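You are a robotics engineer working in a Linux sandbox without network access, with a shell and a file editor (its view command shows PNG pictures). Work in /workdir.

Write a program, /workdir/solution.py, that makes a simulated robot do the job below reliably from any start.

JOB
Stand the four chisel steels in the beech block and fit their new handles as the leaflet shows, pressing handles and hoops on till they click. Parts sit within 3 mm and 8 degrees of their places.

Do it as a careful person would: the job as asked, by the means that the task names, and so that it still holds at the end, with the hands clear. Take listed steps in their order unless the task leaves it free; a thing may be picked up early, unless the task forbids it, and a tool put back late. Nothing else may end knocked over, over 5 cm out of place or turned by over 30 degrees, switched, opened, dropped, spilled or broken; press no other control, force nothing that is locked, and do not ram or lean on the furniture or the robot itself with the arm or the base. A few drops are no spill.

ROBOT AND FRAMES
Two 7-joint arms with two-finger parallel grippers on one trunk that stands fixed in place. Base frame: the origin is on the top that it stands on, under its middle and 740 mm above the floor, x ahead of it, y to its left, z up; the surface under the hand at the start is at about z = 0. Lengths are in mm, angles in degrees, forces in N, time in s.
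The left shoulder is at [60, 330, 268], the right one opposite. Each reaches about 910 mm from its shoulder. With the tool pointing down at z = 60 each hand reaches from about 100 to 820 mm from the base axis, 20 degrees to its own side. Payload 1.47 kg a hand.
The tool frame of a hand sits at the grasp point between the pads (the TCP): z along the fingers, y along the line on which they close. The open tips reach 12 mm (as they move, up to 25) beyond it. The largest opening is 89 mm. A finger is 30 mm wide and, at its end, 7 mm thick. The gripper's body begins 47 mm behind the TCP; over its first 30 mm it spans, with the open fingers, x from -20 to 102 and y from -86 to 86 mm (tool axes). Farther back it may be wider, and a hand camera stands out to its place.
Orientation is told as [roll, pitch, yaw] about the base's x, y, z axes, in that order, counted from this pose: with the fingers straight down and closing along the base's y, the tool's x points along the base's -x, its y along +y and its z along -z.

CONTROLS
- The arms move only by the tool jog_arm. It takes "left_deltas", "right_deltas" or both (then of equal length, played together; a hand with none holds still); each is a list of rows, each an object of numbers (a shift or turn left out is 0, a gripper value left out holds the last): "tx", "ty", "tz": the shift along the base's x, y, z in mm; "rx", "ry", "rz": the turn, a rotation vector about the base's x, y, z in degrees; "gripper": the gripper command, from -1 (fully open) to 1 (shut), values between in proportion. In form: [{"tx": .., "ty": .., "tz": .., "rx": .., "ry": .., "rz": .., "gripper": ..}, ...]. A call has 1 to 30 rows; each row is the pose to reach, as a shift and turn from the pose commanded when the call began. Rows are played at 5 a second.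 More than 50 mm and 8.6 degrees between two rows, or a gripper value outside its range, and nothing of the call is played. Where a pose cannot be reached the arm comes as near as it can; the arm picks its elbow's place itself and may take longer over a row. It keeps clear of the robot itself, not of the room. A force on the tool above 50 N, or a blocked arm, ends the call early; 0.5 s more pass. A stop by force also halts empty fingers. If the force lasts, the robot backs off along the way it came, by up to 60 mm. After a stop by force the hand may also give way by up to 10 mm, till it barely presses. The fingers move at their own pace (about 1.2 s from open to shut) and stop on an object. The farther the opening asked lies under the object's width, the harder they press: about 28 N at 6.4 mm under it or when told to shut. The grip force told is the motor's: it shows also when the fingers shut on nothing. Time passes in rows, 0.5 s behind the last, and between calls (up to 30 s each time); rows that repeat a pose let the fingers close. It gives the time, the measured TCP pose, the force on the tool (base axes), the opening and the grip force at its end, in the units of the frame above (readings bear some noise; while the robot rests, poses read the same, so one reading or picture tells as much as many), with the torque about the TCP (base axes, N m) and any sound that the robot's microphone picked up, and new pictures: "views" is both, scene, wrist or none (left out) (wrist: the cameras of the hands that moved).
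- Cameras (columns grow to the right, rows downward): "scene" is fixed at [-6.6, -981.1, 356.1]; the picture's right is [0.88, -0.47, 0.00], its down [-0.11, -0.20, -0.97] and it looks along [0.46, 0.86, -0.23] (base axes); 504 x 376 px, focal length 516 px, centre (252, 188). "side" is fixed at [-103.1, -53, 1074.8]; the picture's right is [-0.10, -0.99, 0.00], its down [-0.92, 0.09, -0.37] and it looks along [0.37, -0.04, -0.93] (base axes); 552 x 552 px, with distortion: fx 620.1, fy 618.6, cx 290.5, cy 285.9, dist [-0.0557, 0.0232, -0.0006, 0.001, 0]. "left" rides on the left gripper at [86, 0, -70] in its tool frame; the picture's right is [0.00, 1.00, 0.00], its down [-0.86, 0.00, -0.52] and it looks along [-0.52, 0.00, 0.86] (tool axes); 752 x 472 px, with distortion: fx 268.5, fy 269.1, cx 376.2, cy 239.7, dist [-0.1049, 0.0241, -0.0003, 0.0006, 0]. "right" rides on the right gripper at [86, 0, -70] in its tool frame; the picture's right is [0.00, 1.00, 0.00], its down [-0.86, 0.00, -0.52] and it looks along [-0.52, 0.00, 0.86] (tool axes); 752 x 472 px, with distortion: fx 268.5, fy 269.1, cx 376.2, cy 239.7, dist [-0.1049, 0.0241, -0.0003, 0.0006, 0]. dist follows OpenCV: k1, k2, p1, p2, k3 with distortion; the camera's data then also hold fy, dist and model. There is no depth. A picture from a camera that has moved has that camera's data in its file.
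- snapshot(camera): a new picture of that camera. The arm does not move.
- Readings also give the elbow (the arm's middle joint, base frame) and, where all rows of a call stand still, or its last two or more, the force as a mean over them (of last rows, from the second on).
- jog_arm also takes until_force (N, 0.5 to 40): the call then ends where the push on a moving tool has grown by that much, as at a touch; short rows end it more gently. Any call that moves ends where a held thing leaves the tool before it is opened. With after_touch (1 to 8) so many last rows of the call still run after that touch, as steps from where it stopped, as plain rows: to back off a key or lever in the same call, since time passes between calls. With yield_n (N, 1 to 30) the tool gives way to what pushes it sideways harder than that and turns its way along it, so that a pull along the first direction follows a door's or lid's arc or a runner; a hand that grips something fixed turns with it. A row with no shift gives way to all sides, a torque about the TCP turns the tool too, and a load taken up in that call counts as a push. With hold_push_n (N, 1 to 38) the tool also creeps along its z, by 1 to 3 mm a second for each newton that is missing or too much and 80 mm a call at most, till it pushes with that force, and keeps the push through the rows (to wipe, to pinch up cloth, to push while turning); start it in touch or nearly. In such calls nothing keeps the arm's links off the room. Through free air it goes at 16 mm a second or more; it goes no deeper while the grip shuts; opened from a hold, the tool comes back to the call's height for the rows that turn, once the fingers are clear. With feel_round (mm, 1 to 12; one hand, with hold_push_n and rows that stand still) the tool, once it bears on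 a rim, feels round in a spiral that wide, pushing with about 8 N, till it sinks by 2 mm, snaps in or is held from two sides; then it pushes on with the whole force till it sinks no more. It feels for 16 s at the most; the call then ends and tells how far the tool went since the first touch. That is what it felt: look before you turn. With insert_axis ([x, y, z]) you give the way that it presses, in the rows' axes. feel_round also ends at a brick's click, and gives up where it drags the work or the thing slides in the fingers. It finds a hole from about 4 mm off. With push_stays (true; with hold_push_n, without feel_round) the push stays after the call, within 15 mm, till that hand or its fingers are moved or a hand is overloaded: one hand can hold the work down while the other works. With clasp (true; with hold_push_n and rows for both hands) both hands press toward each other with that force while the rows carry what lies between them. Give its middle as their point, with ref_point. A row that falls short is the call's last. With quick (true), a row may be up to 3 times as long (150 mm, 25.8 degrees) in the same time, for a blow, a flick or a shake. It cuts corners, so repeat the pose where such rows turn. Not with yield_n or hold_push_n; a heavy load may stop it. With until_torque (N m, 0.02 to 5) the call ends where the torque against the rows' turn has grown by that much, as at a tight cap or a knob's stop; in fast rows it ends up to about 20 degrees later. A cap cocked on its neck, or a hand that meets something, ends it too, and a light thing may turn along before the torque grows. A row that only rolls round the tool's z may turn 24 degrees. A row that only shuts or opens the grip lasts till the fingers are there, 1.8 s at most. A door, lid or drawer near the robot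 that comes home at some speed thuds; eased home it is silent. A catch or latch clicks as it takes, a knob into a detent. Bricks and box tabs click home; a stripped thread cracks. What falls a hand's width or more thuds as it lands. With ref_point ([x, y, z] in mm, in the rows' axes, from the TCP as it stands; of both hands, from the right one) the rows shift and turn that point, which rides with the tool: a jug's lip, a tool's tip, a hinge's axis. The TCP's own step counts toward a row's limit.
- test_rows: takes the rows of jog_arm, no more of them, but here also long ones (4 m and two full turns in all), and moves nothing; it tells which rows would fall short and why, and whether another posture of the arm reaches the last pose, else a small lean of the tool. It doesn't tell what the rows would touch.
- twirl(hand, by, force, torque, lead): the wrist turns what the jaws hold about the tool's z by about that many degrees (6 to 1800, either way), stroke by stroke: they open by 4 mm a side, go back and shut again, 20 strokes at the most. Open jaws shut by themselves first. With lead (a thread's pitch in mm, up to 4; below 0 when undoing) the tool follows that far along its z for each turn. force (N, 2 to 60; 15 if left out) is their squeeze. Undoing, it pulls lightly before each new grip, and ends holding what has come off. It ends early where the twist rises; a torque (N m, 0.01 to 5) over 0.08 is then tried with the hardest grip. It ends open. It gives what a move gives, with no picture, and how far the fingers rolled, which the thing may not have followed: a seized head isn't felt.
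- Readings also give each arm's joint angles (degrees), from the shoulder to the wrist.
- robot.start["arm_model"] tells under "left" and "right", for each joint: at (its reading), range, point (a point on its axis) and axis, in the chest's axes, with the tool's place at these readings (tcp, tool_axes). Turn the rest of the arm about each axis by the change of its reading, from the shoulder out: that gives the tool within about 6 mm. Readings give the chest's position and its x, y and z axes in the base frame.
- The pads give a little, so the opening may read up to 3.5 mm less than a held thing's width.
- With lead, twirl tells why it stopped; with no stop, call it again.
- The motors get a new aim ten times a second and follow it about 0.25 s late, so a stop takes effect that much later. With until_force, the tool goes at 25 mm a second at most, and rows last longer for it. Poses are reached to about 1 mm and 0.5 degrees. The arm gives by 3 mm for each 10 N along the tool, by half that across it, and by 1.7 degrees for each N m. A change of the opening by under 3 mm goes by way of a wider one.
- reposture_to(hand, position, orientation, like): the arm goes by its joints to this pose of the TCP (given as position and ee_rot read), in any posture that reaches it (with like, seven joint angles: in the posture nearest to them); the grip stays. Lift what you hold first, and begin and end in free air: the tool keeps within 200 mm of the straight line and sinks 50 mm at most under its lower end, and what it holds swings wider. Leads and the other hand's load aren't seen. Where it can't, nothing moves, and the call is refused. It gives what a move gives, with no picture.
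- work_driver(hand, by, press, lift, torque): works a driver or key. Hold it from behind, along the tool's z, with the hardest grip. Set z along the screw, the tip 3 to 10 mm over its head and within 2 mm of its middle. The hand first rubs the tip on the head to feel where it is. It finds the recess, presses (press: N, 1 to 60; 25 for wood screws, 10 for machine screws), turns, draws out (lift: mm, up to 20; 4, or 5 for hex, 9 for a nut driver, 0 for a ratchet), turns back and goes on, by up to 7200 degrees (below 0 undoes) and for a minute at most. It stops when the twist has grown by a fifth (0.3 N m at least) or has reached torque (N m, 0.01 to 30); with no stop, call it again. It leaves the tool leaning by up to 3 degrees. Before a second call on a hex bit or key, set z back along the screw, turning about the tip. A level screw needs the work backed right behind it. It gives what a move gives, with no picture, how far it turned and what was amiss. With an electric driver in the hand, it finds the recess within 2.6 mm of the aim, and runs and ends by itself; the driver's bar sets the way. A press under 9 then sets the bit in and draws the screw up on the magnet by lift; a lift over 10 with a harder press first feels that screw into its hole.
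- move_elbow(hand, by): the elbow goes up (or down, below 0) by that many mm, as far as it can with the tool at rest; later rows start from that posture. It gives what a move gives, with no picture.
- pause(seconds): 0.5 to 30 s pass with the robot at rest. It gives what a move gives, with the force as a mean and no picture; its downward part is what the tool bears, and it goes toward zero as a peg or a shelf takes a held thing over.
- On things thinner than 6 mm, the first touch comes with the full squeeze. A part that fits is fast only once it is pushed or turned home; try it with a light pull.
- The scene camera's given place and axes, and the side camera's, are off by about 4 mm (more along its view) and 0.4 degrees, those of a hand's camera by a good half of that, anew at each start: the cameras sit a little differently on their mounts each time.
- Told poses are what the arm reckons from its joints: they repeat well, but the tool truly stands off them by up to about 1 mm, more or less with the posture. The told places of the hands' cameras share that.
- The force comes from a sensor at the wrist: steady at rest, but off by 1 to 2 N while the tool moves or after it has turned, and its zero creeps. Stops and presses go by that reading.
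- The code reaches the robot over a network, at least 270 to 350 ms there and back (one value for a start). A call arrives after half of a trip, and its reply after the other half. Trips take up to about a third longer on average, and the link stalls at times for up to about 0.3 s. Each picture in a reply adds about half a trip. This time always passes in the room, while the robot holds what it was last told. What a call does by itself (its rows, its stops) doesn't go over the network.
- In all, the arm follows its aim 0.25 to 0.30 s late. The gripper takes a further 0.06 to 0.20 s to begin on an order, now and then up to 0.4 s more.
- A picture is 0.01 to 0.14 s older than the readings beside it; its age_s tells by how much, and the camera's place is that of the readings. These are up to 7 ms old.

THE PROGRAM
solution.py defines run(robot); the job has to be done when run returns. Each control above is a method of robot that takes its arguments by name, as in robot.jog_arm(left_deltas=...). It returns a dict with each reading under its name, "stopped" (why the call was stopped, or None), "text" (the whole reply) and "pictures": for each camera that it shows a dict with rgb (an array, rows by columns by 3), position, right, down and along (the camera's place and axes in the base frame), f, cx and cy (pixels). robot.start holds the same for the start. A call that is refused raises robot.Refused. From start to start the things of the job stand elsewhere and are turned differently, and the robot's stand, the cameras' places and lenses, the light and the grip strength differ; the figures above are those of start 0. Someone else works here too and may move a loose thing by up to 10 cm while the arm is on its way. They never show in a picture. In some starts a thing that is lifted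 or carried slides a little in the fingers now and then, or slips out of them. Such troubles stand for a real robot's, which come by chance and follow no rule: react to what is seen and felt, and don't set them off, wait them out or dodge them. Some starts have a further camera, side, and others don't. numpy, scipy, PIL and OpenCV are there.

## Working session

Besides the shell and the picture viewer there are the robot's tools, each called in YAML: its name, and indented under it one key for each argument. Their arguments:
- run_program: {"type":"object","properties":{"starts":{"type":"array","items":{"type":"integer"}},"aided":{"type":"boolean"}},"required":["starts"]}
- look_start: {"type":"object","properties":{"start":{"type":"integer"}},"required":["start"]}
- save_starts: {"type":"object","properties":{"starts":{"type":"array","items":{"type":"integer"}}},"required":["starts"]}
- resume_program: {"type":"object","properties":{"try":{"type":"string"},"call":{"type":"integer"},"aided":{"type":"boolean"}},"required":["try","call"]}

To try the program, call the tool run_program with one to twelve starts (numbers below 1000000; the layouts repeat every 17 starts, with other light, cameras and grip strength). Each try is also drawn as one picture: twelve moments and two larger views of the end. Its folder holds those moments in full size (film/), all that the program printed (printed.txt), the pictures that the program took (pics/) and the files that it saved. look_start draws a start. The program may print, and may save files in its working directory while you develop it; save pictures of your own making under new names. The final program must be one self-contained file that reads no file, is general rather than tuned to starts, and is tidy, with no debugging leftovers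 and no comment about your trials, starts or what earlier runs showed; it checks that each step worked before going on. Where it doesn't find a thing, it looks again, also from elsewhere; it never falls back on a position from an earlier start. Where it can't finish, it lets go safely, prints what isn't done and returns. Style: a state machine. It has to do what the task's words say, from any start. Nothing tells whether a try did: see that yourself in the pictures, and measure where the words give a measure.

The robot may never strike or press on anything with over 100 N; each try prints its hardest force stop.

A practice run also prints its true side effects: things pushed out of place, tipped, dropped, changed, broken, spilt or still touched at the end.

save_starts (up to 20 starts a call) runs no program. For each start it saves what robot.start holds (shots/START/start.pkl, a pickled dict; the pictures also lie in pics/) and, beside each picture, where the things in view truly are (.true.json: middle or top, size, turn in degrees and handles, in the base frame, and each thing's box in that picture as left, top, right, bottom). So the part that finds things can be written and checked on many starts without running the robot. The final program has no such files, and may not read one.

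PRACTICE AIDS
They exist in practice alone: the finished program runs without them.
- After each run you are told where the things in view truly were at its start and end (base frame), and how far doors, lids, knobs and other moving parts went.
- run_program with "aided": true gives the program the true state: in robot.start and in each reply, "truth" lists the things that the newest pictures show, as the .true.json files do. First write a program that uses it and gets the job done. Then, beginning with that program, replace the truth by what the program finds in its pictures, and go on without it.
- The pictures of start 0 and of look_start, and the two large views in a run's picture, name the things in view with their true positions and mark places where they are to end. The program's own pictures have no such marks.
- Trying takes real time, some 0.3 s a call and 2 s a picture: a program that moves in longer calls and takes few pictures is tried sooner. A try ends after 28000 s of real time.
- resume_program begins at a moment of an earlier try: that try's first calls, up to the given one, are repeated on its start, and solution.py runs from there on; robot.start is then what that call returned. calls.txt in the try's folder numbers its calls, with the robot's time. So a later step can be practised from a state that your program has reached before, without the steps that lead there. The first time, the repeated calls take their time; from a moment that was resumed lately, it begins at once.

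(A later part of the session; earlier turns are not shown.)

```bash
cd /workdir && sed -n 270,520p src/f_bench.py; cat src/g_mover.py
```

```text
        worth = shown * (shown > 0.3) * np.array([view.scale(part.middle) for view in views]) ** 2
        return [views[index] for index in np.argsort(worth)[::-1][:count] if worth[index] > 0]

    def level_rest(self, kind, pose):
        """The level pose that a part is near, and axes and spreads for its errors there; None if it is far from level."""
        middle, tilt = Part(kind, pose).middle, lean(pose)
        along, floor = turn(z=heading(pose[:3, 2])) @ turn(y=tilt), self.fixed.height(middle)
        if kind.is_steel:
            foot = self.board[2, 3] + (RACK_FOOT if pose[2, 3] < (RACK_FOOT + SLOT_FOOT) / 2 else SLOT_FOOT)
            if tilt < 8 and abs(pose[2, 3] - foot) < 6:
                return shift(*middle[:2], foot) @ turn(z=heading(pose[:3, 0])), np.eye(4), [3, 3, 0.1, 1, 1, 3]
            if tilt > 45 and abs(pose[2, 1]) < 0.3:
                return shift(*origin(pose)) @ along, along, [3, 3, 3, 3, 3, 0.5]
        elif min(tilt, 180 - tilt) < (45 if kind.is_ring else 12) and abs(middle[2] - kind.height / 2 - floor) < 5:
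            pose = shift(*middle[:2], floor + kind.height / 2) @ turn(y=180 * (tilt > 90)) @ shift(z=-kind.height / 2)
            return pose, np.eye(4), [3, 3, 0.1, 0.01, 0.01, 0.01]
        elif abs(tilt - kind.lying) < 12:
            pose = shift(*middle) @ along @ turn(y=kind.lying - tilt) @ shift(z=-kind.height / 2)
            sunk = floor - placed(pose, kind.points)[:, 2].min()
            if abs(sunk) < 5:
                return raised(pose, sunk), along, [0.5, 3, 3, 5, 0.5, 0.01]
        return None

    def fit(self, part, views, relief, rivals=()):
        """Correct a loose part's pose from pictures, beginning with it and with any rival poses; gives its score."""
        kind, frame, fits = part.kind, shift(*part.middle), []
        for start in (part.pose, *rivals):
            spread = [4, 4, 4] + [12 if kind.is_ring else 8] * 3
            pose, score = refine(kind.shape, start, views, frame, spread, relief.hides)
            fits.append((score - (0.05 if relief.bears(Part(kind, pose)) else 0.12), score, pose))
            if len(fits) == 1 and score < LIKELY - 0.15:
                break
            for pose, axes, spread in filter(None, (self.level_rest(kind, start), self.level_rest(kind, pose))):
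                pose, score = refine(kind.shape, pose, views, frame @ axes, spread, relief.hides, 3)
                fits.append((score + 0.02, score + 0.02, pose))
        _, part.score, part.pose = max(fits, key=lambda fit: fit[0])
        if kind.is_steel:
            shank = refine(Shape(SHANK), part.pose, views, part.pose, [0.2] * 6, relief.hides, 1)[1]
            part.score = min(part.score, shank + SHANK_ALLOWANCE)
        elif 1 < lean(part.pose) < 179:
            part.pose = shift(*origin(part.pose)) @ turn(z=heading(part.pose[:3, 2])) @ turn(y=lean(part.pose))
        return part.score

    def confirm(self, part, views):
        """Whether the pictures show a part about where it was; if so, its pose is brought up to date."""
        relief, seen = self.relief([part]), Part(part.kind, part.pose)
        views = self.best_views(part, views, relief)
        if views and self.fit(seen, views, relief) > LIKELY - 0.15 and length(seen.middle - part.middle) > 3:
            self.fit(seen, views, relief)
        if seen.score > LIKELY:
            part.pose, part.score = seen.pose, seen.score
        return seen.score > LIKELY

    def orient(self, part, views):
        """Add what close pictures tell of which way round a part is to what is known of that."""
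        relief, rival = self.relief([part]), Part(part.kind, part.turned_over())
        self.fit(rival, views, relief)
        part.conviction = part.conviction / 2 + part.merit(views, relief.hides) - rival.merit(views, relief.hides)
        if part.conviction < 0:
            part.pose = rival.pose if rival.score > LIKELY else part.turned_over()
            part.conviction *= -1

    def shows(self, part, views):
        """False where a part should show in the pictures and doesn't."""
        relief = self.relief([part])
        views = self.best_views(part, views, relief)
        spread = [1.5, 1.5, 1.5, 2, 2, 2]
        return not views or refine(part.kind.shape, part.pose, views, shift(*part.middle), spread,
                                   relief.hides, 3)[1] > LIKELY - 0.08

    def review(self, views, area, aloft):
        """Forget the loose parts of an area that are gone, and look there for all that are missing."""
        for part in self.loose():
            inside = ((area[:, 0] < part.middle[:2]) & (part.middle[:2] < area[:, 1])).all()
            doubtful = part.failures and part.score < SURE
            if inside and (doubtful or not self.shows(part, views) and not self.confirm(part, views)):
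                self.parts.remove(part)
        if self.missing():
            Search(self, views, area).run(aloft)
        self.sort_handles()

    def sort_handles(self):
        """Tell by their colours which chisel each loose handle belongs on."""
        handles = [part for part in self.parts if part.kind is HANDLE]

        def misfit(sizes):
            errors = np.array([part.colour for part in handles]) @ TINT - WOODS[list(sizes)]
            against = sum(100 * (part.fitted and part.size != size) + 0.07 * part.refusals[size]
                          for part, size in zip(handles, sizes))
            return np.square(errors - errors.sum(0) / (len(handles) + 2)).sum() + against

        if handles:
            for part, size in zip(handles, min(itertools.permutations(range(4), len(handles)), key=misfit)):
                part.size = size


def distinct(parts, distance, angle=180):
    """The parts by falling score, without those that lie near a better one and lean like it."""
    parts = sorted(parts, key=lambda part: -part.score)
    middles, leans = np.array([part.middle for part in parts]), np.array([lean(part.pose) for part in parts])
    kept = []
    for index, middle in enumerate(middles):
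        if ((length(middles[kept] - middle) > distance) | (np.abs(leans[kept] - leans[index]) > angle)).all():
            kept.append(index)
    return [parts[index] for index in kept]


class Search:
    """A search for the missing parts through some pictures of an area, tile by tile."""

    def __init__(self, bench, views, area):
        self.bench, self.views = bench, views
        self.axes = [np.arange(low, high + TILE, TILE) for low, high in area]
        self.tiles = grid(*self.axes)
        self.relief, self.fields = bench.relief(), {}

    def run(self, aloft):
        """Look in the racks and on the seats, then on the ground, and with aloft also on and against other things."""
        bench = self.bench
        for shape, pose in [(BLOCK, bench.block), (BOARD, bench.board)]:
            self.explain(shape, pose)
        for part in bench.parts:
            self.explain(part.kind.shape, part.pose)
        for part in bench.homes():
            home = part.middle
            if self.is_there(part, 1) and length(part.middle - home) < 9:
                self.add(part)
        self.read_edges()
        glances = [self.glance(tile, 8) for tile in self.tiles]
        edges, warmth = (self.smoothed([glance[item] for glance in glances], size) for item, size in ((2, 13), (3, 5)))
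        for kind, count in bench.missing().items():
            self.read_edges()
            cells = grid(range(16), range(16)).sum(1) % (1 if kind.is_ring else 2) == 0
            promising = cells & (edges > (0.11 if kind.is_steel else 0.2)) & kind.has_warmth(warmth)
            found = self.best_of([hit for tile, glance, spots in zip(self.tiles, glances, promising) if spots.any()
                                  for hit in self.scan(kind, self.rests(tile, kind.level, 0, BOARD_TOP), glance, spots)],
                                 count, [])
            if aloft and sum(part.score > SURE for part in found) < count:
                found = self.best_of([hit for tile in self.tiles for hit in self.scan_aloft(kind, tile, cells)],
                                     count, found)
            for part in distinct(found, 9):
                self.add(part)
        for view in self.views:
            view.unexplained[:] = 1

    def explain(self, shape, pose):
        for view in self.views:
            view.explain(shape, pose, self.bench.fixed.hides)

    def read_edges(self):
        self.relief = self.bench.relief()
        for view in self.views:
            self.fields[view] = view.edge_field(1.5)

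    def add(self, part):
        if part.kind in self.bench.missing() and not any(part.meets(other) for other in self.bench.loose()):
            self.bench.parts.append(part)
            self.explain(part.kind.shape, part.pose)

    def glance(self, tile, height):
        """The views that show a tile best at some height, their weights, and the edges and warmth they show there."""
        fixed = self.bench.fixed
        spots = np.c_[tile + tile_offsets(3), np.zeros(256)]
        spots[:, 2] = np.maximum(self.bench.floor(spots) + height, fixed.height(spots) + 8)
        weights = np.array([view.sees(spots) * (300 / length(spots - view.eye)) ** 4 for view in self.views])
        order = np.argsort(-weights.mean(1))[:6]
        weights = np.array([weights[index] * ~fixed.hides(spots, self.views[index].eye) for index in order])
        best = np.argsort(-weights.mean(1))[:4]
        views, weights = [self.views[index] for index in order[best]], weights[best]
        weights *= (spots[:, 2] < height + 45) / (weights.sum(0) + 0.1)
        edges, warmth = 0, 0
        for view, weight in zip(views, weights):
            pixels = view.project(spots)
            levels = LOG_LEVELS[sample(view.rgb, pixels)]
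            edges += weight * length(sample(self.fields[view], pixels))
            warmth += weight * (levels[:, 0] - levels[:, 2])
        return views, weights, edges, warmth

    def smoothed(self, values, size):
        """Values of the cells of all tiles, each averaged with its neighbours."""
        rows, columns = map(len, self.axes)
        image = np.reshape(values, (rows, columns, 16, 16)).swapaxes(1, 2).reshape(16 * rows, 16 * columns)
        return cv2.blur(image, (size, size)).reshape(rows, 16, columns, 16).swapaxes(1, 2).reshape(-1, 256)

    def rests(self, tile, attitudes, *floors):
        """Those attitudes, set on some floors, in which a part would be borne at two places somewhere on a tile."""
        lifts = shift(*tile, floors)[:, None]
        poses, undersides = (lifts @ attitudes[0]).reshape(-1, 4, 4), placed(lifts, attitudes[1])
        points = undersides.reshape(len(poses), 1, -1, 3) + np.c_[tile_offsets(12), np.zeros(16)][:, None]
        touch = points[..., 2] < self.relief.height(points, 6) + 5
        buried = (points[..., 2] < self.relief.height(points) - 8).sum(-1) > 2
        span = np.where(touch.any(-1), 11 - touch.argmax(-1) - touch[..., ::-1].argmax(-1), 0)
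        return poses[((span > 3) & ~buried).any(1)]

    def scan(self, kind, poses, glance, cells):
        """The best matches of a kind, at some poses, in some cells of a tile."""
        offsets = tile_offsets(3)[cells]
        scores = np.zeros((len(poses), len(offsets)))
        for view, weight in zip(glance[0], glance[1][:, cells]):
            if weight.max() > 0.12 and len(poses):
                scores += weight * match(view, self.fields[view], kind.shape, poses, offsets)
        hits = []
        for group in (lean(poses) < 1, lean(poses) > 1):
            if group.any():
                alike = scores * group[:, None]
                hits += [Part(kind, shift(*offsets[cell]) @ poses[alike[:, cell].argmax()], alike[:, cell].max())
                         for cell in np.argsort(-alike.max(0))[:24]]
        return distinct(hits, 9, 30)

    def scan_aloft(self, kind, tile, cells):
        """The best matches of a kind on top of the block or a rack, or leaning on anything, in a tile."""
        poses = np.concatenate([self.rests(tile, kind.level, RACK_TOP, BLOCK_TOP),
                                self.rests(tile, kind.leaning, self.bench.floor(np.r_[tile, 0][None])[0])])
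        return self.scan(kind, poses, self.glance(tile, 35), cells) if len(poses) else []

    def could_rest(self, part, slack):
        """Whether a part lies on something, neither in the air nor deep in the bench's fittings."""
        points, fixed = part.points[::5], self.bench.fixed
        buried = np.mean(points[:, 2] < fixed.height(points) - slack) > 0.15
        return self.relief.overlap(points, 0) > -slack and not buried and part.middle[2] > fixed.height(part.middle) - slack

    def is_there(self, part, least_views):
        """Fit a part closely, and tell whether its outline and its colour are right."""
        seeing = self.bench.best_views(part, self.views, self.relief)
        rolls = [45, -45] * (not part.upright)
        rivals = [part.pose @ turn(z=roll) for roll in rolls] if part.kind.is_steel else [part.turned_over()]
        sunk = (self.bench.floor(part.points) - part.points[:, 2]).max()
        rivals += [raised(part.pose, min(sunk, 6))] * bool(sunk > 2)
        if len(seeing) < least_views or self.bench.fit(part, seeing, self.relief, rivals) < LIKELY:
            return False
        part.read_colour(seeing, self.relief.hides)
        return part.kind.has_warmth(part.colour[0] - part.colour[2]) or part.kind.is_steel and part.upright

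    def is_mirage(self, part):
        """Whether a faint match lies where others have already failed to bear a closer look."""
        return part.score < SURE and sum(length(other.middle - part.middle) < 20 for other in self.bench.vanished) > 1

    def best_of(self, hits, count, found):
        """The parts found so far and those among the likeliest hits, until there are enough sure ones."""
        tries = 0
        for part in distinct(hits, 9, 30):
            sure = [other for other in found if other.score > SURE]
            if tries == 44 or len(sure) >= count:
                break
            if self.could_rest(part, 8) and not any(part.meets(other) for other in self.bench.parts + sure):
                tries += 1
                if self.is_there(part, 2) and self.could_rest(part, 5) and not self.is_mirage(part):
                    found = distinct(found + [part], 9)
        return found


# ---------------------------------------------------------------- moving

CARRYING_HEIGHT, TRAVEL_HEIGHT, TRAVEL_MARGIN = 150, 205, 18


def upper_hull(heights):
    """The lowest concave curve that passes over evenly spaced heights."""
    heights = heights.copy()
    for first in range(len(heights) - 2):
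        slope = ((heights[first + 1:] - heights[first]) / np.arange(1, len(heights) - first)).max()
        heights[first + 1] = heights[first] + slope
    return heights


def between(first, second, step=45.0, angle=8.0):
    """Poses along the straight way from one pose (left out) to another."""
    offset, vector = origin(second) - origin(first), rotation_vector(second @ inverse(first))
    count = max(1, int(np.ceil(max(length(offset) / step, length(vector) / angle))))
    share = np.arange(1, count + 1)[:, None] / count
    return shift(*(share * offset + origin(first)).T) @ turn(*(share * vector).T) @ shift(*-origin(first)) @ first


class Mover:
    """Drives the robot and keeps the arms' readings up to date."""

    def __init__(self, robot):
        self.robot = robot
        self.arms = [Arm(name, robot.start) for name in ("left", "right")]
        for arm, other in itertools.permutations(self.arms):
            arm.obstacles += other.parked_rods()
        self.clicks = 0

    def call(self, control, **arguments):
        try:
            reply = getattr(self.robot, control)(**arguments)
        except self.robot.Refused as refusal:
            raise Setback(f"{control} was refused: {refusal}") from refusal
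        for arm in self.arms:
            arm.read(reply)
        self.clicks += "snap" in reply["text"]
        return reply

    @staticmethod
    def rows(start, poses, opening=None):
        turns = rotation_vector(poses @ inverse(start))
        for before, vector in zip(turns, turns[1:]):
            if length(vector - before) > 180:
                vector *= 1 - 360 / length(vector)
        steps = np.c_[origin(poses) - origin(start), turns]
        grip = {} if opening is None else {"gripper": float(np.clip(1 - opening / 44.5, -1, 1))}
        return [dict(zip(("tx", "ty", "tz", "rx", "ry", "rz"), step), **grip) for step in steps.tolist()]

    def jog(self, arm, poses, opening=None, **options):
        """One call along a few poses; gives the reply, also where it ended early."""
        return self.call("jog_arm", **{arm.name + "_deltas": self.rows(arm.tool, poses, opening)}, **options)

    def rehearse(self, arm, poses):
        """Make sure, without moving, that an arm can follow some poses; else the last one is shunned."""
        some = poses[np.unique(np.linspace(len(poses) - 1, 0, 30).astype(int))]
        try:
            verdict = self.robot.test_rows(**{arm.name + "_deltas": self.rows(arm.tool, some)})["text"]
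        except self.robot.Refused as refusal:
            verdict = f"it would fall short: {refusal}"
        if "fall short" in verdict:
            arm.shunned.append(poses[-1])
            raise OutOfReach(f"the {arm.name} arm can't get there")

    def follow(self, arm, poses, opening=None, look=False):
        """Go through free air along any number of poses; with look, gives a view from the last."""
        poses = np.concatenate([poses, poses[[-1, -1]]])
        for first in range(0, len(poses), 30):
            batch = poses[first:first + 30]
            reply = self.jog(arm, batch, opening, views="wrist" if look and first + 30 >= len(poses) else "none")
            if reply["stopped"]:
                raise Setback(f"the {arm.name} arm was stopped: {reply['stopped']}")
            miss = inverse(batch[-1]) @ arm.tool
            if "out of reach" in reply["text"] and (length(origin(miss)) > 4 or length(rotation_vector(miss)) > 2):
                arm.shunned.append(poses[-1])
                raise OutOfReach(f"the {arm.name} arm fell short of its goal")
        return View(reply["pictures"][arm.name], arm) if look else None

    def slide(self, arm, goal, opening=None, look=False, step=30.0):
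        return self.follow(arm, between(arm.tool, goal, step), opening, look)

    def grip(self, arm, opening):
        reply = self.jog(arm, np.array([arm.tool] * 3), opening, views="none")
        if reply["stopped"]:
            raise Setback(f"the {arm.name} fingers were stopped: {reply['stopped']}")

    def press(self, arm, goal, force):
        """Go slowly to a pose, or until the push has grown by a force; gives the way that is left."""
        poses = between(arm.tool, goal, max(2.5, length(origin(goal) - origin(arm.tool)) / 27))
        self.jog(arm, np.concatenate([poses, poses[-1:]]), until_force=force, views="none")
        return length(origin(goal) - origin(arm.tool))

    def route(self, arm, goal, relief):
        """Poses that lead up, over what is in the way (even if the load should swing down), and down to the goal."""
        start, end = arm.polar(arm.tool[None], arm.joints[6])[0], arm.polar(goal[None])[0]
        share = np.linspace(0, 1, 41)
        hand = np.vstack([points[::3] for points in hand_points(89)] + [arm.load[::9]])
        dangling = -length(arm.load).max(initial=0) * UP
        far = length(origin(goal) - origin(arm.tool)) > 150
        lowest = far * (CARRYING_HEIGHT if len(arm.load) else TRAVEL_HEIGHT)
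        for bulge in (0, 40, -40, 90, -90, 160):
            polar = start + share[:, None] * (end - start)
            polar[:, 1] += bulge * np.sin(np.pi * share)
            tools = arm.tools_at(polar)
            points = np.concatenate([placed(tools, hand), origin(tools)[:, None] + dangling], 1)
            needed = polar[:, 2] + relief.overlap(points, TRAVEL_MARGIN) + 14
            polar[:, 2] = upper_hull(np.maximum(polar[:, 2], np.maximum(needed, lowest)))
            tools = arm.tools_at(polar)
            joints, strain = arm.postures(tools[4:-4:2], arm.joints[6] * (1 - share[4:-4:2]))
            if np.isfinite(strain).all() and (relief.overlap(arm.link_points(joints), 12) < -9).all():
                steps = np.maximum(length(np.diff(origin(tools), axis=0)) / 44,
                                   length(rotation_vector(tools[1:] @ inverse(tools[:-1]))) / 7.5)
                spent = np.r_[0, np.cumsum(steps + 1e-6)]
                stops = spaced(0, spent[-1], 1)[1:]
                across = arm.tools_at(np.stack([np.interp(stops, spent, column) for column in polar.T], 1))
                up = [between(arm.tool, tools[0]), tools[:1]] if polar[0, 2] > start[2] + 1 else []
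                down = [tools[-1:], between(tools[-1], goal, 30)] if polar[-1, 2] > end[2] + 1 else []
                return np.concatenate(up + [across] + down)
        arm.shunned.append(goal)
        raise OutOfReach(f"no way found for the {arm.name} arm")

    def travel(self, arm, goal, relief, opening=None, look=False):
        """Bring one arm to a pose, with the other one out of the way."""
        for other in self.arms:
            if other is not arm or arm.is_twisted:
                self.park(other, relief)
        way = self.route(arm, goal, relief)
        self.rehearse(arm, way)
        view = self.follow(arm, way, opening, look)
        if arm.is_twisted:
            arm.shunned.append(goal)
            raise OutOfReach(f"the {arm.name} wrist has flipped over")
        self.lift_elbow(arm)
        return view

    def lift_elbow(self, arm):
        """Bring a sagging elbow up to where the planner reckons with it."""
        planned, strain = arm.postures(arm.tool[None], arm.joints[6])
        elbows = arm.forward(np.array([planned[0], arm.joints]))[1][:, 3, 2]
        if np.isfinite(strain[0]) and elbows[0] - elbows[1] > 12:
            self.call("move_elbow", hand=arm.name, by=float(elbows[0] - elbows[1]))

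    def park(self, arm, relief):
        """Bring an arm to its side, in the posture that leaves the other one most room."""
        way = origin(arm.parked) - origin(arm.tool)
        if arm.is_twisted:
            self.jog(arm, between(arm.tool, raised(arm.tool, max(way[2], 0) + 40)), views="none")
        elif length(way) > 20:
            self.follow(arm, self.route(arm, arm.parked, relief))
        else:
            return
        angles = Rotation.from_matrix((arm.parked @ POINTING_DOWN)[:3, :3]).as_euler("xyz", degrees=True)
        self.call("reposture_to", hand=arm.name, position=origin(arm.parked).tolist(),
                  orientation=angles.tolist(), like=arm.parked_joints.tolist())
```

```bash
cd /workdir && cat src/h_plan.py
```

```text
# ---------------------------------------------------------------- planning

LOOKING_HEIGHT = 178
EASY, AWKWARD, PINCHING = 8, 22, 9  # costs: of moves, and of fingertips that come near a cloth
TIP_CLEARANCE, FELT_CLEARANCE = 2.2, 0.7  # of the fingertips over the ground: as seen, and when they feel for it
SETTLING_TILT = 28  # a ring that is let go at this tilt settles flat
SPINS = np.arange(0, 360, 15)
CAMERA = np.array([[86.0, 0.0, -70.0]])

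Move = collections.namedtuple("Move", "cost part arm pick grasp width opening goal fits")


def radius_by_height(points):
    """The outline that points sweep out round the z axis, as a function of height."""
    radii = np.zeros(1000)
    np.maximum.at(radii, np.round(points[:, 2]).astype(int) + 500, length(points[:, :2]))
    radii = np.maximum(radii, np.minimum(np.roll(radii, 1), np.roll(radii, -1)))
    return lambda heights: radii[np.round(heights).astype(int) + 500]


class Hold:
    """The ways to hold a part by one stretch of it: tool poses in its frame, before any roll about its axis."""

    def __init__(self, kind, low, high, width, is_round):
        self.width, self.is_round = width, is_round
        self.rolls = SPINS if is_round else (-8, 0, 8, 172, 180, 188)
        half, tip, step = (high - low) / 2, fingertip(width), 2.5 if kind is HANDLE else 1.25
        tilt, aside, depth = grid(SPINS, spaced(-12 - half, 12 + half, 2 * step), spaced(-half, half + 14, step)).T
        tools = shift(z=low + half) @ turn(y=tilt) @ POINTING_DOWN @ shift(aside, 0, depth - tip)
        x, _, z = np.moveaxis(placed(inverse(tools), spaced(low, high, 1)[:, None] * UP), -1, 0)
        inside = np.minimum(15 - np.abs(x), np.minimum(tip - z, z - tip + 36))
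        borne = np.clip(inside / 4 + 0.5, 0, 1).mean(1) * 2 * half
        face = grid(spaced(-17, 17, 4), [width / 2], spaced(tip - 66, tip + 2, 4))

        def clear_of(points, slack):
            outline, faces = radius_by_height(points), (placed(some, face) for some in np.array_split(tools, 24))
            return np.concatenate([(length(some[..., :2]) + slack > outline(some[..., 2])).all(1) for some in faces])

        keep = (borne > (4.5 if kind.is_ring else 7)) & clear_of(kind.points, 0.7)
        below = [other.points + (other.seat - kind.seat) * UP for other in build(3) if other.seat < kind.seat]
        self.tools, self.tilt = tools[keep], tilt[keep]
        self.suits_seat = clear_of(np.vstack(below + [0 * UP]), 0)[keep]
        self.cost = (2 * min(2 * half, 20) / borne[keep].clip(0, 20) - 2
                     + 0.1 * (8 - inside[keep].clip(0, 8).mean(1)) + (aside[keep] / 40) ** 2)
        self.is_end_on = length(placed(self.tools, CAMERA)[:, 0, :2]) < 30  # then the camera doesn't see its foot
        self.lever = abs(low + half - 0.45 * kind.height)
        self.corners = grid((-15, 15), (-width / 2 - 8, width / 2 + 8), [tip])
        self.jaws = np.vstack([self.corners - back * UP for back in (0, 15, 30)])


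@functools.cache
def holds_of(kind):
    return [Hold(kind, *stretch) for stretch in kind.holds]


def tilt_cost(tools):
    """What it costs to hold the tool off the vertical, and to close it along a slope."""
    tilt, slope = 180 - lean(tools), np.degrees(np.arcsin(np.abs(tools[..., 2, 1]).clip(0, 1)))
    return np.where((tilt < 68) & (slope < 22), (tilt / 45) ** 4 + tilt / 25 + (slope / 12) ** 2, np.inf)


def crowding(tools, width, opening, others, everything, clearance=TIP_CLEARANCE):
    """0 where the hand has room to spare round a part, more where it is tight, infinite where it would touch."""
    pads, knuckles, body = hand_points(round(opening))
    pads = np.vstack([pads, hand_points(round(width))[0][::2]])
    cost = np.zeros(len(tools))
    for points, relief, margin, above, wish in ((pads, others, 2, clearance, 6), (body, everything, 8, 7, 16),
                                                (knuckles, others, 6, 5, 12)):
        free = np.isfinite(cost)
        points = placed(tools[free], points)
        tight = relief.overlap(points, wish) > 0
        cost[free] += np.where(relief.overlap(points, margin) < -above, tight, np.inf)
    return cost


def reach_cost(arm, tools, relief):
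    """The strain of holding the tool at some poses and a hand's width over them."""
    joints, strain = arm.postures(np.concatenate([tools, raised(tools, 80)]))
    strain[relief.overlap(arm.link_points(joints), 12) > -9] = np.inf
    return strain.reshape(2, -1).max(0) + arm.reluctance(tools)


def clear_above(tools, relief, floor=0):
    """Tool poses, raised as far as it takes to keep the open hand well over the relief and over a height."""
    points = placed(tools, np.vstack([points[::3] for points in hand_points(89)]))
    rise = np.maximum(relief.overlap(points, 20) + 20, floor - points[..., 2].min(-1))
    return raised(tools, np.maximum(rise, 0))


class Planner:
    """Chooses viewpoints, grasps and places to set things down.

    in_hand: the move that is under way, when only another goal is looked for.
    """

    def __init__(self, bench, arms, in_hand=None):
        self.bench, self.arms, self.in_hand = bench, arms, in_hand

    def nearest_arm(self, point):
        return min(self.arms, key=lambda arm: length(point - arm.shoulder))

    def viewpoint(self, points, arm, earlier, face=None):
        """A tool pose from which the arm's camera shows some points well, and from another side than before.

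        It is well over the bench, unless it is for a close look at a face that looks some way.
        """
        relief, middle, is_close = self.bench.hazards(), points.mean(0), face is not None
        yaw, pitch, aside = grid(SPINS[::2], (-25, -12, 0, 12, 25), (-50, 0, 40)).T
        tools = shift(*middle) @ turn(z=yaw) @ turn(y=pitch) @ POINTING_DOWN @ shift(-aside, 0, 60 * is_close - 100)
        tools = clear_above(tools, relief, LOOKING_HEIGHT * (not is_close))
        eyes = placed(tools, CAMERA)
        around = self.bench.relief([part for part in self.bench.parts if length(part.points - middle).min() < 12])
        shown = ~around.hides(points[::len(points) // 30 + 1], eyes)
        x, _, z = (placed(inverse(tools), middle[None]) - CAMERA)[:, 0].T
        distances = length(eyes[:, 0] - middle)
        sights = (eyes[:, 0] - middle) / distances[:, None]
        slant = sights @ face - 0.72 if is_close else sights[:, 2] - 0.85
        cost = (6 * (1 - shown.mean(1)) + distances / (20 if is_close else 60) + (slant / 0.13) ** 2
                + ((np.degrees(np.arctan2(-x, z)) - 28) / 25) ** 2
                + reach_cost(arm, tools, relief) + self.spin_cost(arm, tools, arm.tool[None]))
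        for view in earlier:
            likeness = sights @ (view.eye - middle) / length(view.eye - middle)
            cost += (3 if is_close else 12) * np.maximum(0, likeness - 0.7)
        if not np.isfinite(cost.min()):
            raise Setback("no viewpoint is within reach")
        return tools[cost.argmin()]

    def across_row(self, size, height, favourite):
        """An arm, and a tool pose over a slot with the fingers on either side of the row."""
        tools, relief = self.bench.slot(size, height) @ turn(z=(90, -90)) @ POINTING_DOWN, self.bench.relief()
        costs = np.array([reach_cost(arm, tools, relief) + self.spin_cost(arm, tools, arm.tool[None])
                          + (arm is not favourite) for arm in self.arms])
        arm, spin = np.unravel_index(costs.argmin(), costs.shape)
        return self.arms[arm], tools[spin]

    @staticmethod
    def spin_cost(arm, tools, before):
        return np.abs(arm.polar(tools)[:, 5] - arm.polar(before)[:, 5]) / 400

    def picks(self, part, attitude, fitting):
        """Grasps with room where a part is, that suit the attitude in which it is to be let go.

        Gives rows of (cost, tool pose, grasp, width, opening, how far the part has to fall in the end).
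        """
        under = [other for other in self.bench.parts if other.fitted and length((other.middle - part.middle)[:2]) < 12]
        others = self.bench.relief([part] + under)
        kind, everything, rows = part.kind, Relief(part.points, others), []
        foot, clearance = placed(attitude, kind.points)[:, 2].min(), FELT_CLEARANCE if kind.is_steel else TIP_CLEARANCE
        for hold in holds_of(kind):
            fall = np.maximum(0, foot + TIP_CLEARANCE + 0.1 - placed(attitude @ hold.tools, hold.corners)[..., 2].min(1))
            fall *= not fitting
            base = hold.cost + fall / 4 + tilt_cost(attitude @ hold.tools) + hold.lever * lean(part.pose) / 5000
            base += fitting * (2.5 * (not hold.is_round) + 9 * hold.is_end_on)
            base[(fall > 13) | ~hold.suits_seat & bool(fitting or under)] = np.inf
            usable = np.flatnonzero(np.isfinite(base))
            for roll, spare in itertools.product(hold.rolls, (16, 9)):
                rolled = turn(z=roll) @ hold.tools[usable]
                tools = part.pose @ rolled
                cost = base[usable] + tilt_cost(tools) + (spare < 10) * 1.2
                cost += kind.is_steel * abs(np.sin(np.radians(roll)))
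                jaws = placed(tools, hold.jaws)
                cost += sum(PINCHING * (self.bench.cloths.overlap(jaws, margin) > 0) for margin in (4, 10, 16))
                cost[others.overlap(placed(tools, hold.corners), 0) > -clearance] = np.inf
                for tilt in np.unique(hold.tilt[usable][np.isfinite(cost)]):
                    group = np.flatnonzero(np.isfinite(cost) & (hold.tilt[usable] == tilt))
                    group = group[np.argsort(cost[group])]
                    group = np.r_[group[:3], group[3::len(group) // 14 + 1]]
                    total = cost[group] + crowding(tools[group], hold.width, hold.width + spare, others, everything,
                                                   clearance)
                    best = group[total.argmin()]
                    grasp = rolled[best] if kind.is_steel else hold.tools[usable[best]]
                    rows.append((total.min(), tools[best], grasp, hold.width, hold.width + spare, fall[usable[best]]))
        return sorted((row for row in rows if np.isfinite(row[0])), key=lambda row: row[0])

    def ways_to_hold(self, part, attitude, fitting, favourite):
        """Rows of (cost, arm, a row of picks), the best first; of a part in the hand, only the way it is held."""
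        if self.in_hand:
            _, _, arm, pick, grasp, width, opening, _, _ = self.in_hand
            lowest = placed(attitude @ grasp, hand_points(round(width))[0])[:, 2].min()
            fall = max(0, placed(attitude, part.kind.points)[:, 2].min() + TIP_CLEARANCE + 0.1 - lowest) * (not fitting)
            cost = tilt_cost(attitude @ grasp) + fall / 4
            return [(cost, arm, (cost, pick, grasp, width, opening, fall))] * bool(cost < np.inf and fall < 13)
        picks, relief = self.picks(part, attitude, fitting), self.bench.relief([part])
        costs, tools = (np.array([row[item] for row in picks]) for item in (0, 1))
        ways = [(cost, arm, row) for arm in self.arms if picks
                for cost, row in zip(costs + reach_cost(arm, tools, relief) + (arm is not favourite)
                                     + self.spin_cost(arm, tools, arm.tool[None]), picks) if np.isfinite(cost)]
        return sorted(ways, key=lambda way: way[0])

    def best_move(self, part, goals, goal_costs, favourite, stack=None):
        """The best way to bring a part to one of some goal poses that lean alike, or None.

        stack: the parts that it is fitted onto; None where it is only set down.
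        """
        if not np.isfinite(goal_costs).any():
            return None
        fits = stack is not None
        others, beside = self.bench.relief([part]), self.bench.relief([part] + (stack or []))
        ways = self.ways_to_hold(part, goals[0], fits, favourite)
        standing = placed(goals[::len(SPINS)], part.kind.points).reshape(-1, 3)
        everything, best = Relief(standing, others) if lean(goals[0]) < 8 else others, None
        for cost, arm, (_, pick, grasp, width, opening, fall) in ways[:120]:
            if best and cost + goal_costs.min() > best.cost - 0.4:
                break
            tools = raised(goals, fall) @ grasp
            total = goal_costs + crowding(tools, width, opening, beside, everything)
            free = np.argsort(total)[:min(48, np.isfinite(total).sum())]
            if len(free):
                total = (cost + total[free] + reach_cost(arm, tools[free], others)
                         + self.spin_cost(arm, tools[free], pick[None]))
                if total.min() < (best.cost if best else np.inf):
                    best = Move(total.min(), part, arm, pick, grasp, width, opening, goals[free[total.argmin()]], fits)
        return best

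    def fitting(self, part, size, arm):
        """The best way to fit a part to a chisel."""
        goals = self.bench.seat(size) @ turn(z=(0, 180) if part.kind.is_steel else SPINS)
        return self.best_move(part, goals, np.zeros(len(goals)), arm, self.bench.stacks[size])

    def free_spots(self, part, relief, shunned):
        """Level places on the board with room round them and away from some points, and what they cost."""
        spots = placed(self.bench.board, grid(np.arange(-95, 156, 10), np.arange(-360, 361, 10), [BOARD_TOP]))
        near, tall = relief.room(spots, BOARD_TOP + 1), relief.room(spots, 40)
        costs = (np.maximum(0, 50 - near) / 10 + np.maximum(0, 100 - tall) / 40 + length(spots - part.middle) / 400
                 + 3 * (length(spots - part.middle) < 50))
        usable, chosen = (near > 28) & (length(spots[:, None] - shunned) > 150).all(1), []
        for index in np.argsort(costs):
            if usable[index] and len(chosen) < 14 and (length(spots[chosen] - spots[index]) > 40).all():
                chosen.append(index)
        return spots[chosen], costs[chosen]

    def parking(self, part, attitude, arm, shunned=np.zeros((0, 3))):
        """The best way to set a part down on a free spot; laid down, it must leave room for a slanting grasp."""
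        relief, kind = self.bench.relief([part]), part.kind
        spots, costs = self.free_spots(part, relief, shunned)
        if not len(spots):
            return None
        attitude = attitude @ shift(z=-kind.height / 2)
        attitude = raised(attitude, -placed(attitude, kind.points)[:, 2].min())
        goals = (shift(*spots.T)[:, None] @ turn(z=SPINS) @ attitude).reshape(-1, 4, 4)
        points, costs = placed(goals, kind.points[::23]), np.repeat(costs, len(SPINS))
        costs[(relief.overlap(points, 12) > 1) | (self.bench.floor(points) == 0).any(1)] = np.inf
        if lean(attitude) > 45:
            low, high, width, _ = kind.holds[0]
            tools = (shift(*placed(goals, (low + high) / 2 * UP[None])[:, 0, :2].T, BOARD_TOP + 34)
                     @ turn(z=heading(goals[:, :3, 2])) @ turn(y=45) @ POINTING_DOWN)
            costs += crowding(tools, width, width + 16, relief, relief)
            costs += np.min([reach_cost(each, tools, relief) for each in self.arms], axis=0)
        return self.best_move(part, goals, costs, arm)

    def direct(self, part, size, arm):
        """The best way to fit a part, or to set it down so that it can be fitted; its cost includes what follows."""
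        kind, options = part.kind, []
        if part.upright or not kind.is_ring:
            options.append((self.fitting(part, size, arm), 0))
        if not (options and options[0][0] and options[0][0].cost < EASY):
            lying = turn(y=kind.lying)
            if kind.is_steel:
                options += [(self.parking(part, lying @ turn(z=face), arm), 9) for face in (0, 180)]
            else:
                options.append((self.parking(part, np.eye(4), arm), 4))
                if lean(part.pose) > 60:
                    options += [(self.parking(part, side, arm), 9 + 9 * kind.is_ring) for side in (lying, inverse(lying))]
                if kind.is_ring and not part.upright:
                    options += [(self.parking(part, turn(y=tilt), arm), 10) for tilt in (-SETTLING_TILT, SETTLING_TILT)]
        return cheapest(move._replace(cost=move.cost + later + 5 * part.parkings * (not move.fits))
                        for move, later in options if move)

    def next_move(self, part, size, arm):
        """The best next move toward fitting a part; that may be to put a neighbour out of the way."""
        options = [self.direct(part, size, arm)]
        if not options[0] or options[0].cost > AWKWARD:
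            gaps = {other: length(part.points[::5] - other.middle).min() for other in self.bench.loose()
                    if other is not part and not other.kind.is_steel}
            for other in sorted((other for other in gaps if gaps[other] < 120), key=gaps.get)[:3]:
                self.bench.parts.remove(other)
                freed = self.direct(part, size, arm)
                self.bench.parts.append(other)
                attitude = turn(y=other.kind.lying * (lean(other.pose) > 60))
                aside = (freed or not options[0]) and self.parking(other, attitude, arm, part.middle[None])
                if aside:
                    options.append(aside._replace(cost=aside.cost + 5 + (freed.cost if freed else 99 + gaps[other])))
        return cheapest(options)

    def another_goal(self, size, may_fit):
        """The move under way with its goal chosen anew: its seat, a free spot, or else where the part came from.

        A steel that has swung is laid down as it was taken, since it swings back then.
        """
        part, kind, arm = self.in_hand.part, self.in_hand.part.kind, self.in_hand.arm
        fitting, lying = may_fit and self.fitting(part, size, arm), turn(y=kind.lying)
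        attitudes = [np.eye(4), lying, inverse(lying)]
        if kind.is_steel:
            attitudes = [lying, lying @ turn(z=180)]
            self.in_hand = self.in_hand._replace(grasp=inverse(part.pose) @ self.in_hand.pick)
        return (fitting or cheapest(self.parking(part, attitude, arm) for attitude in attitudes)
                or self.in_hand._replace(goal=part.pose, fits=False))


def cheapest(moves):
    return min(filter(None, moves), key=lambda move: move.cost, default=None)
```

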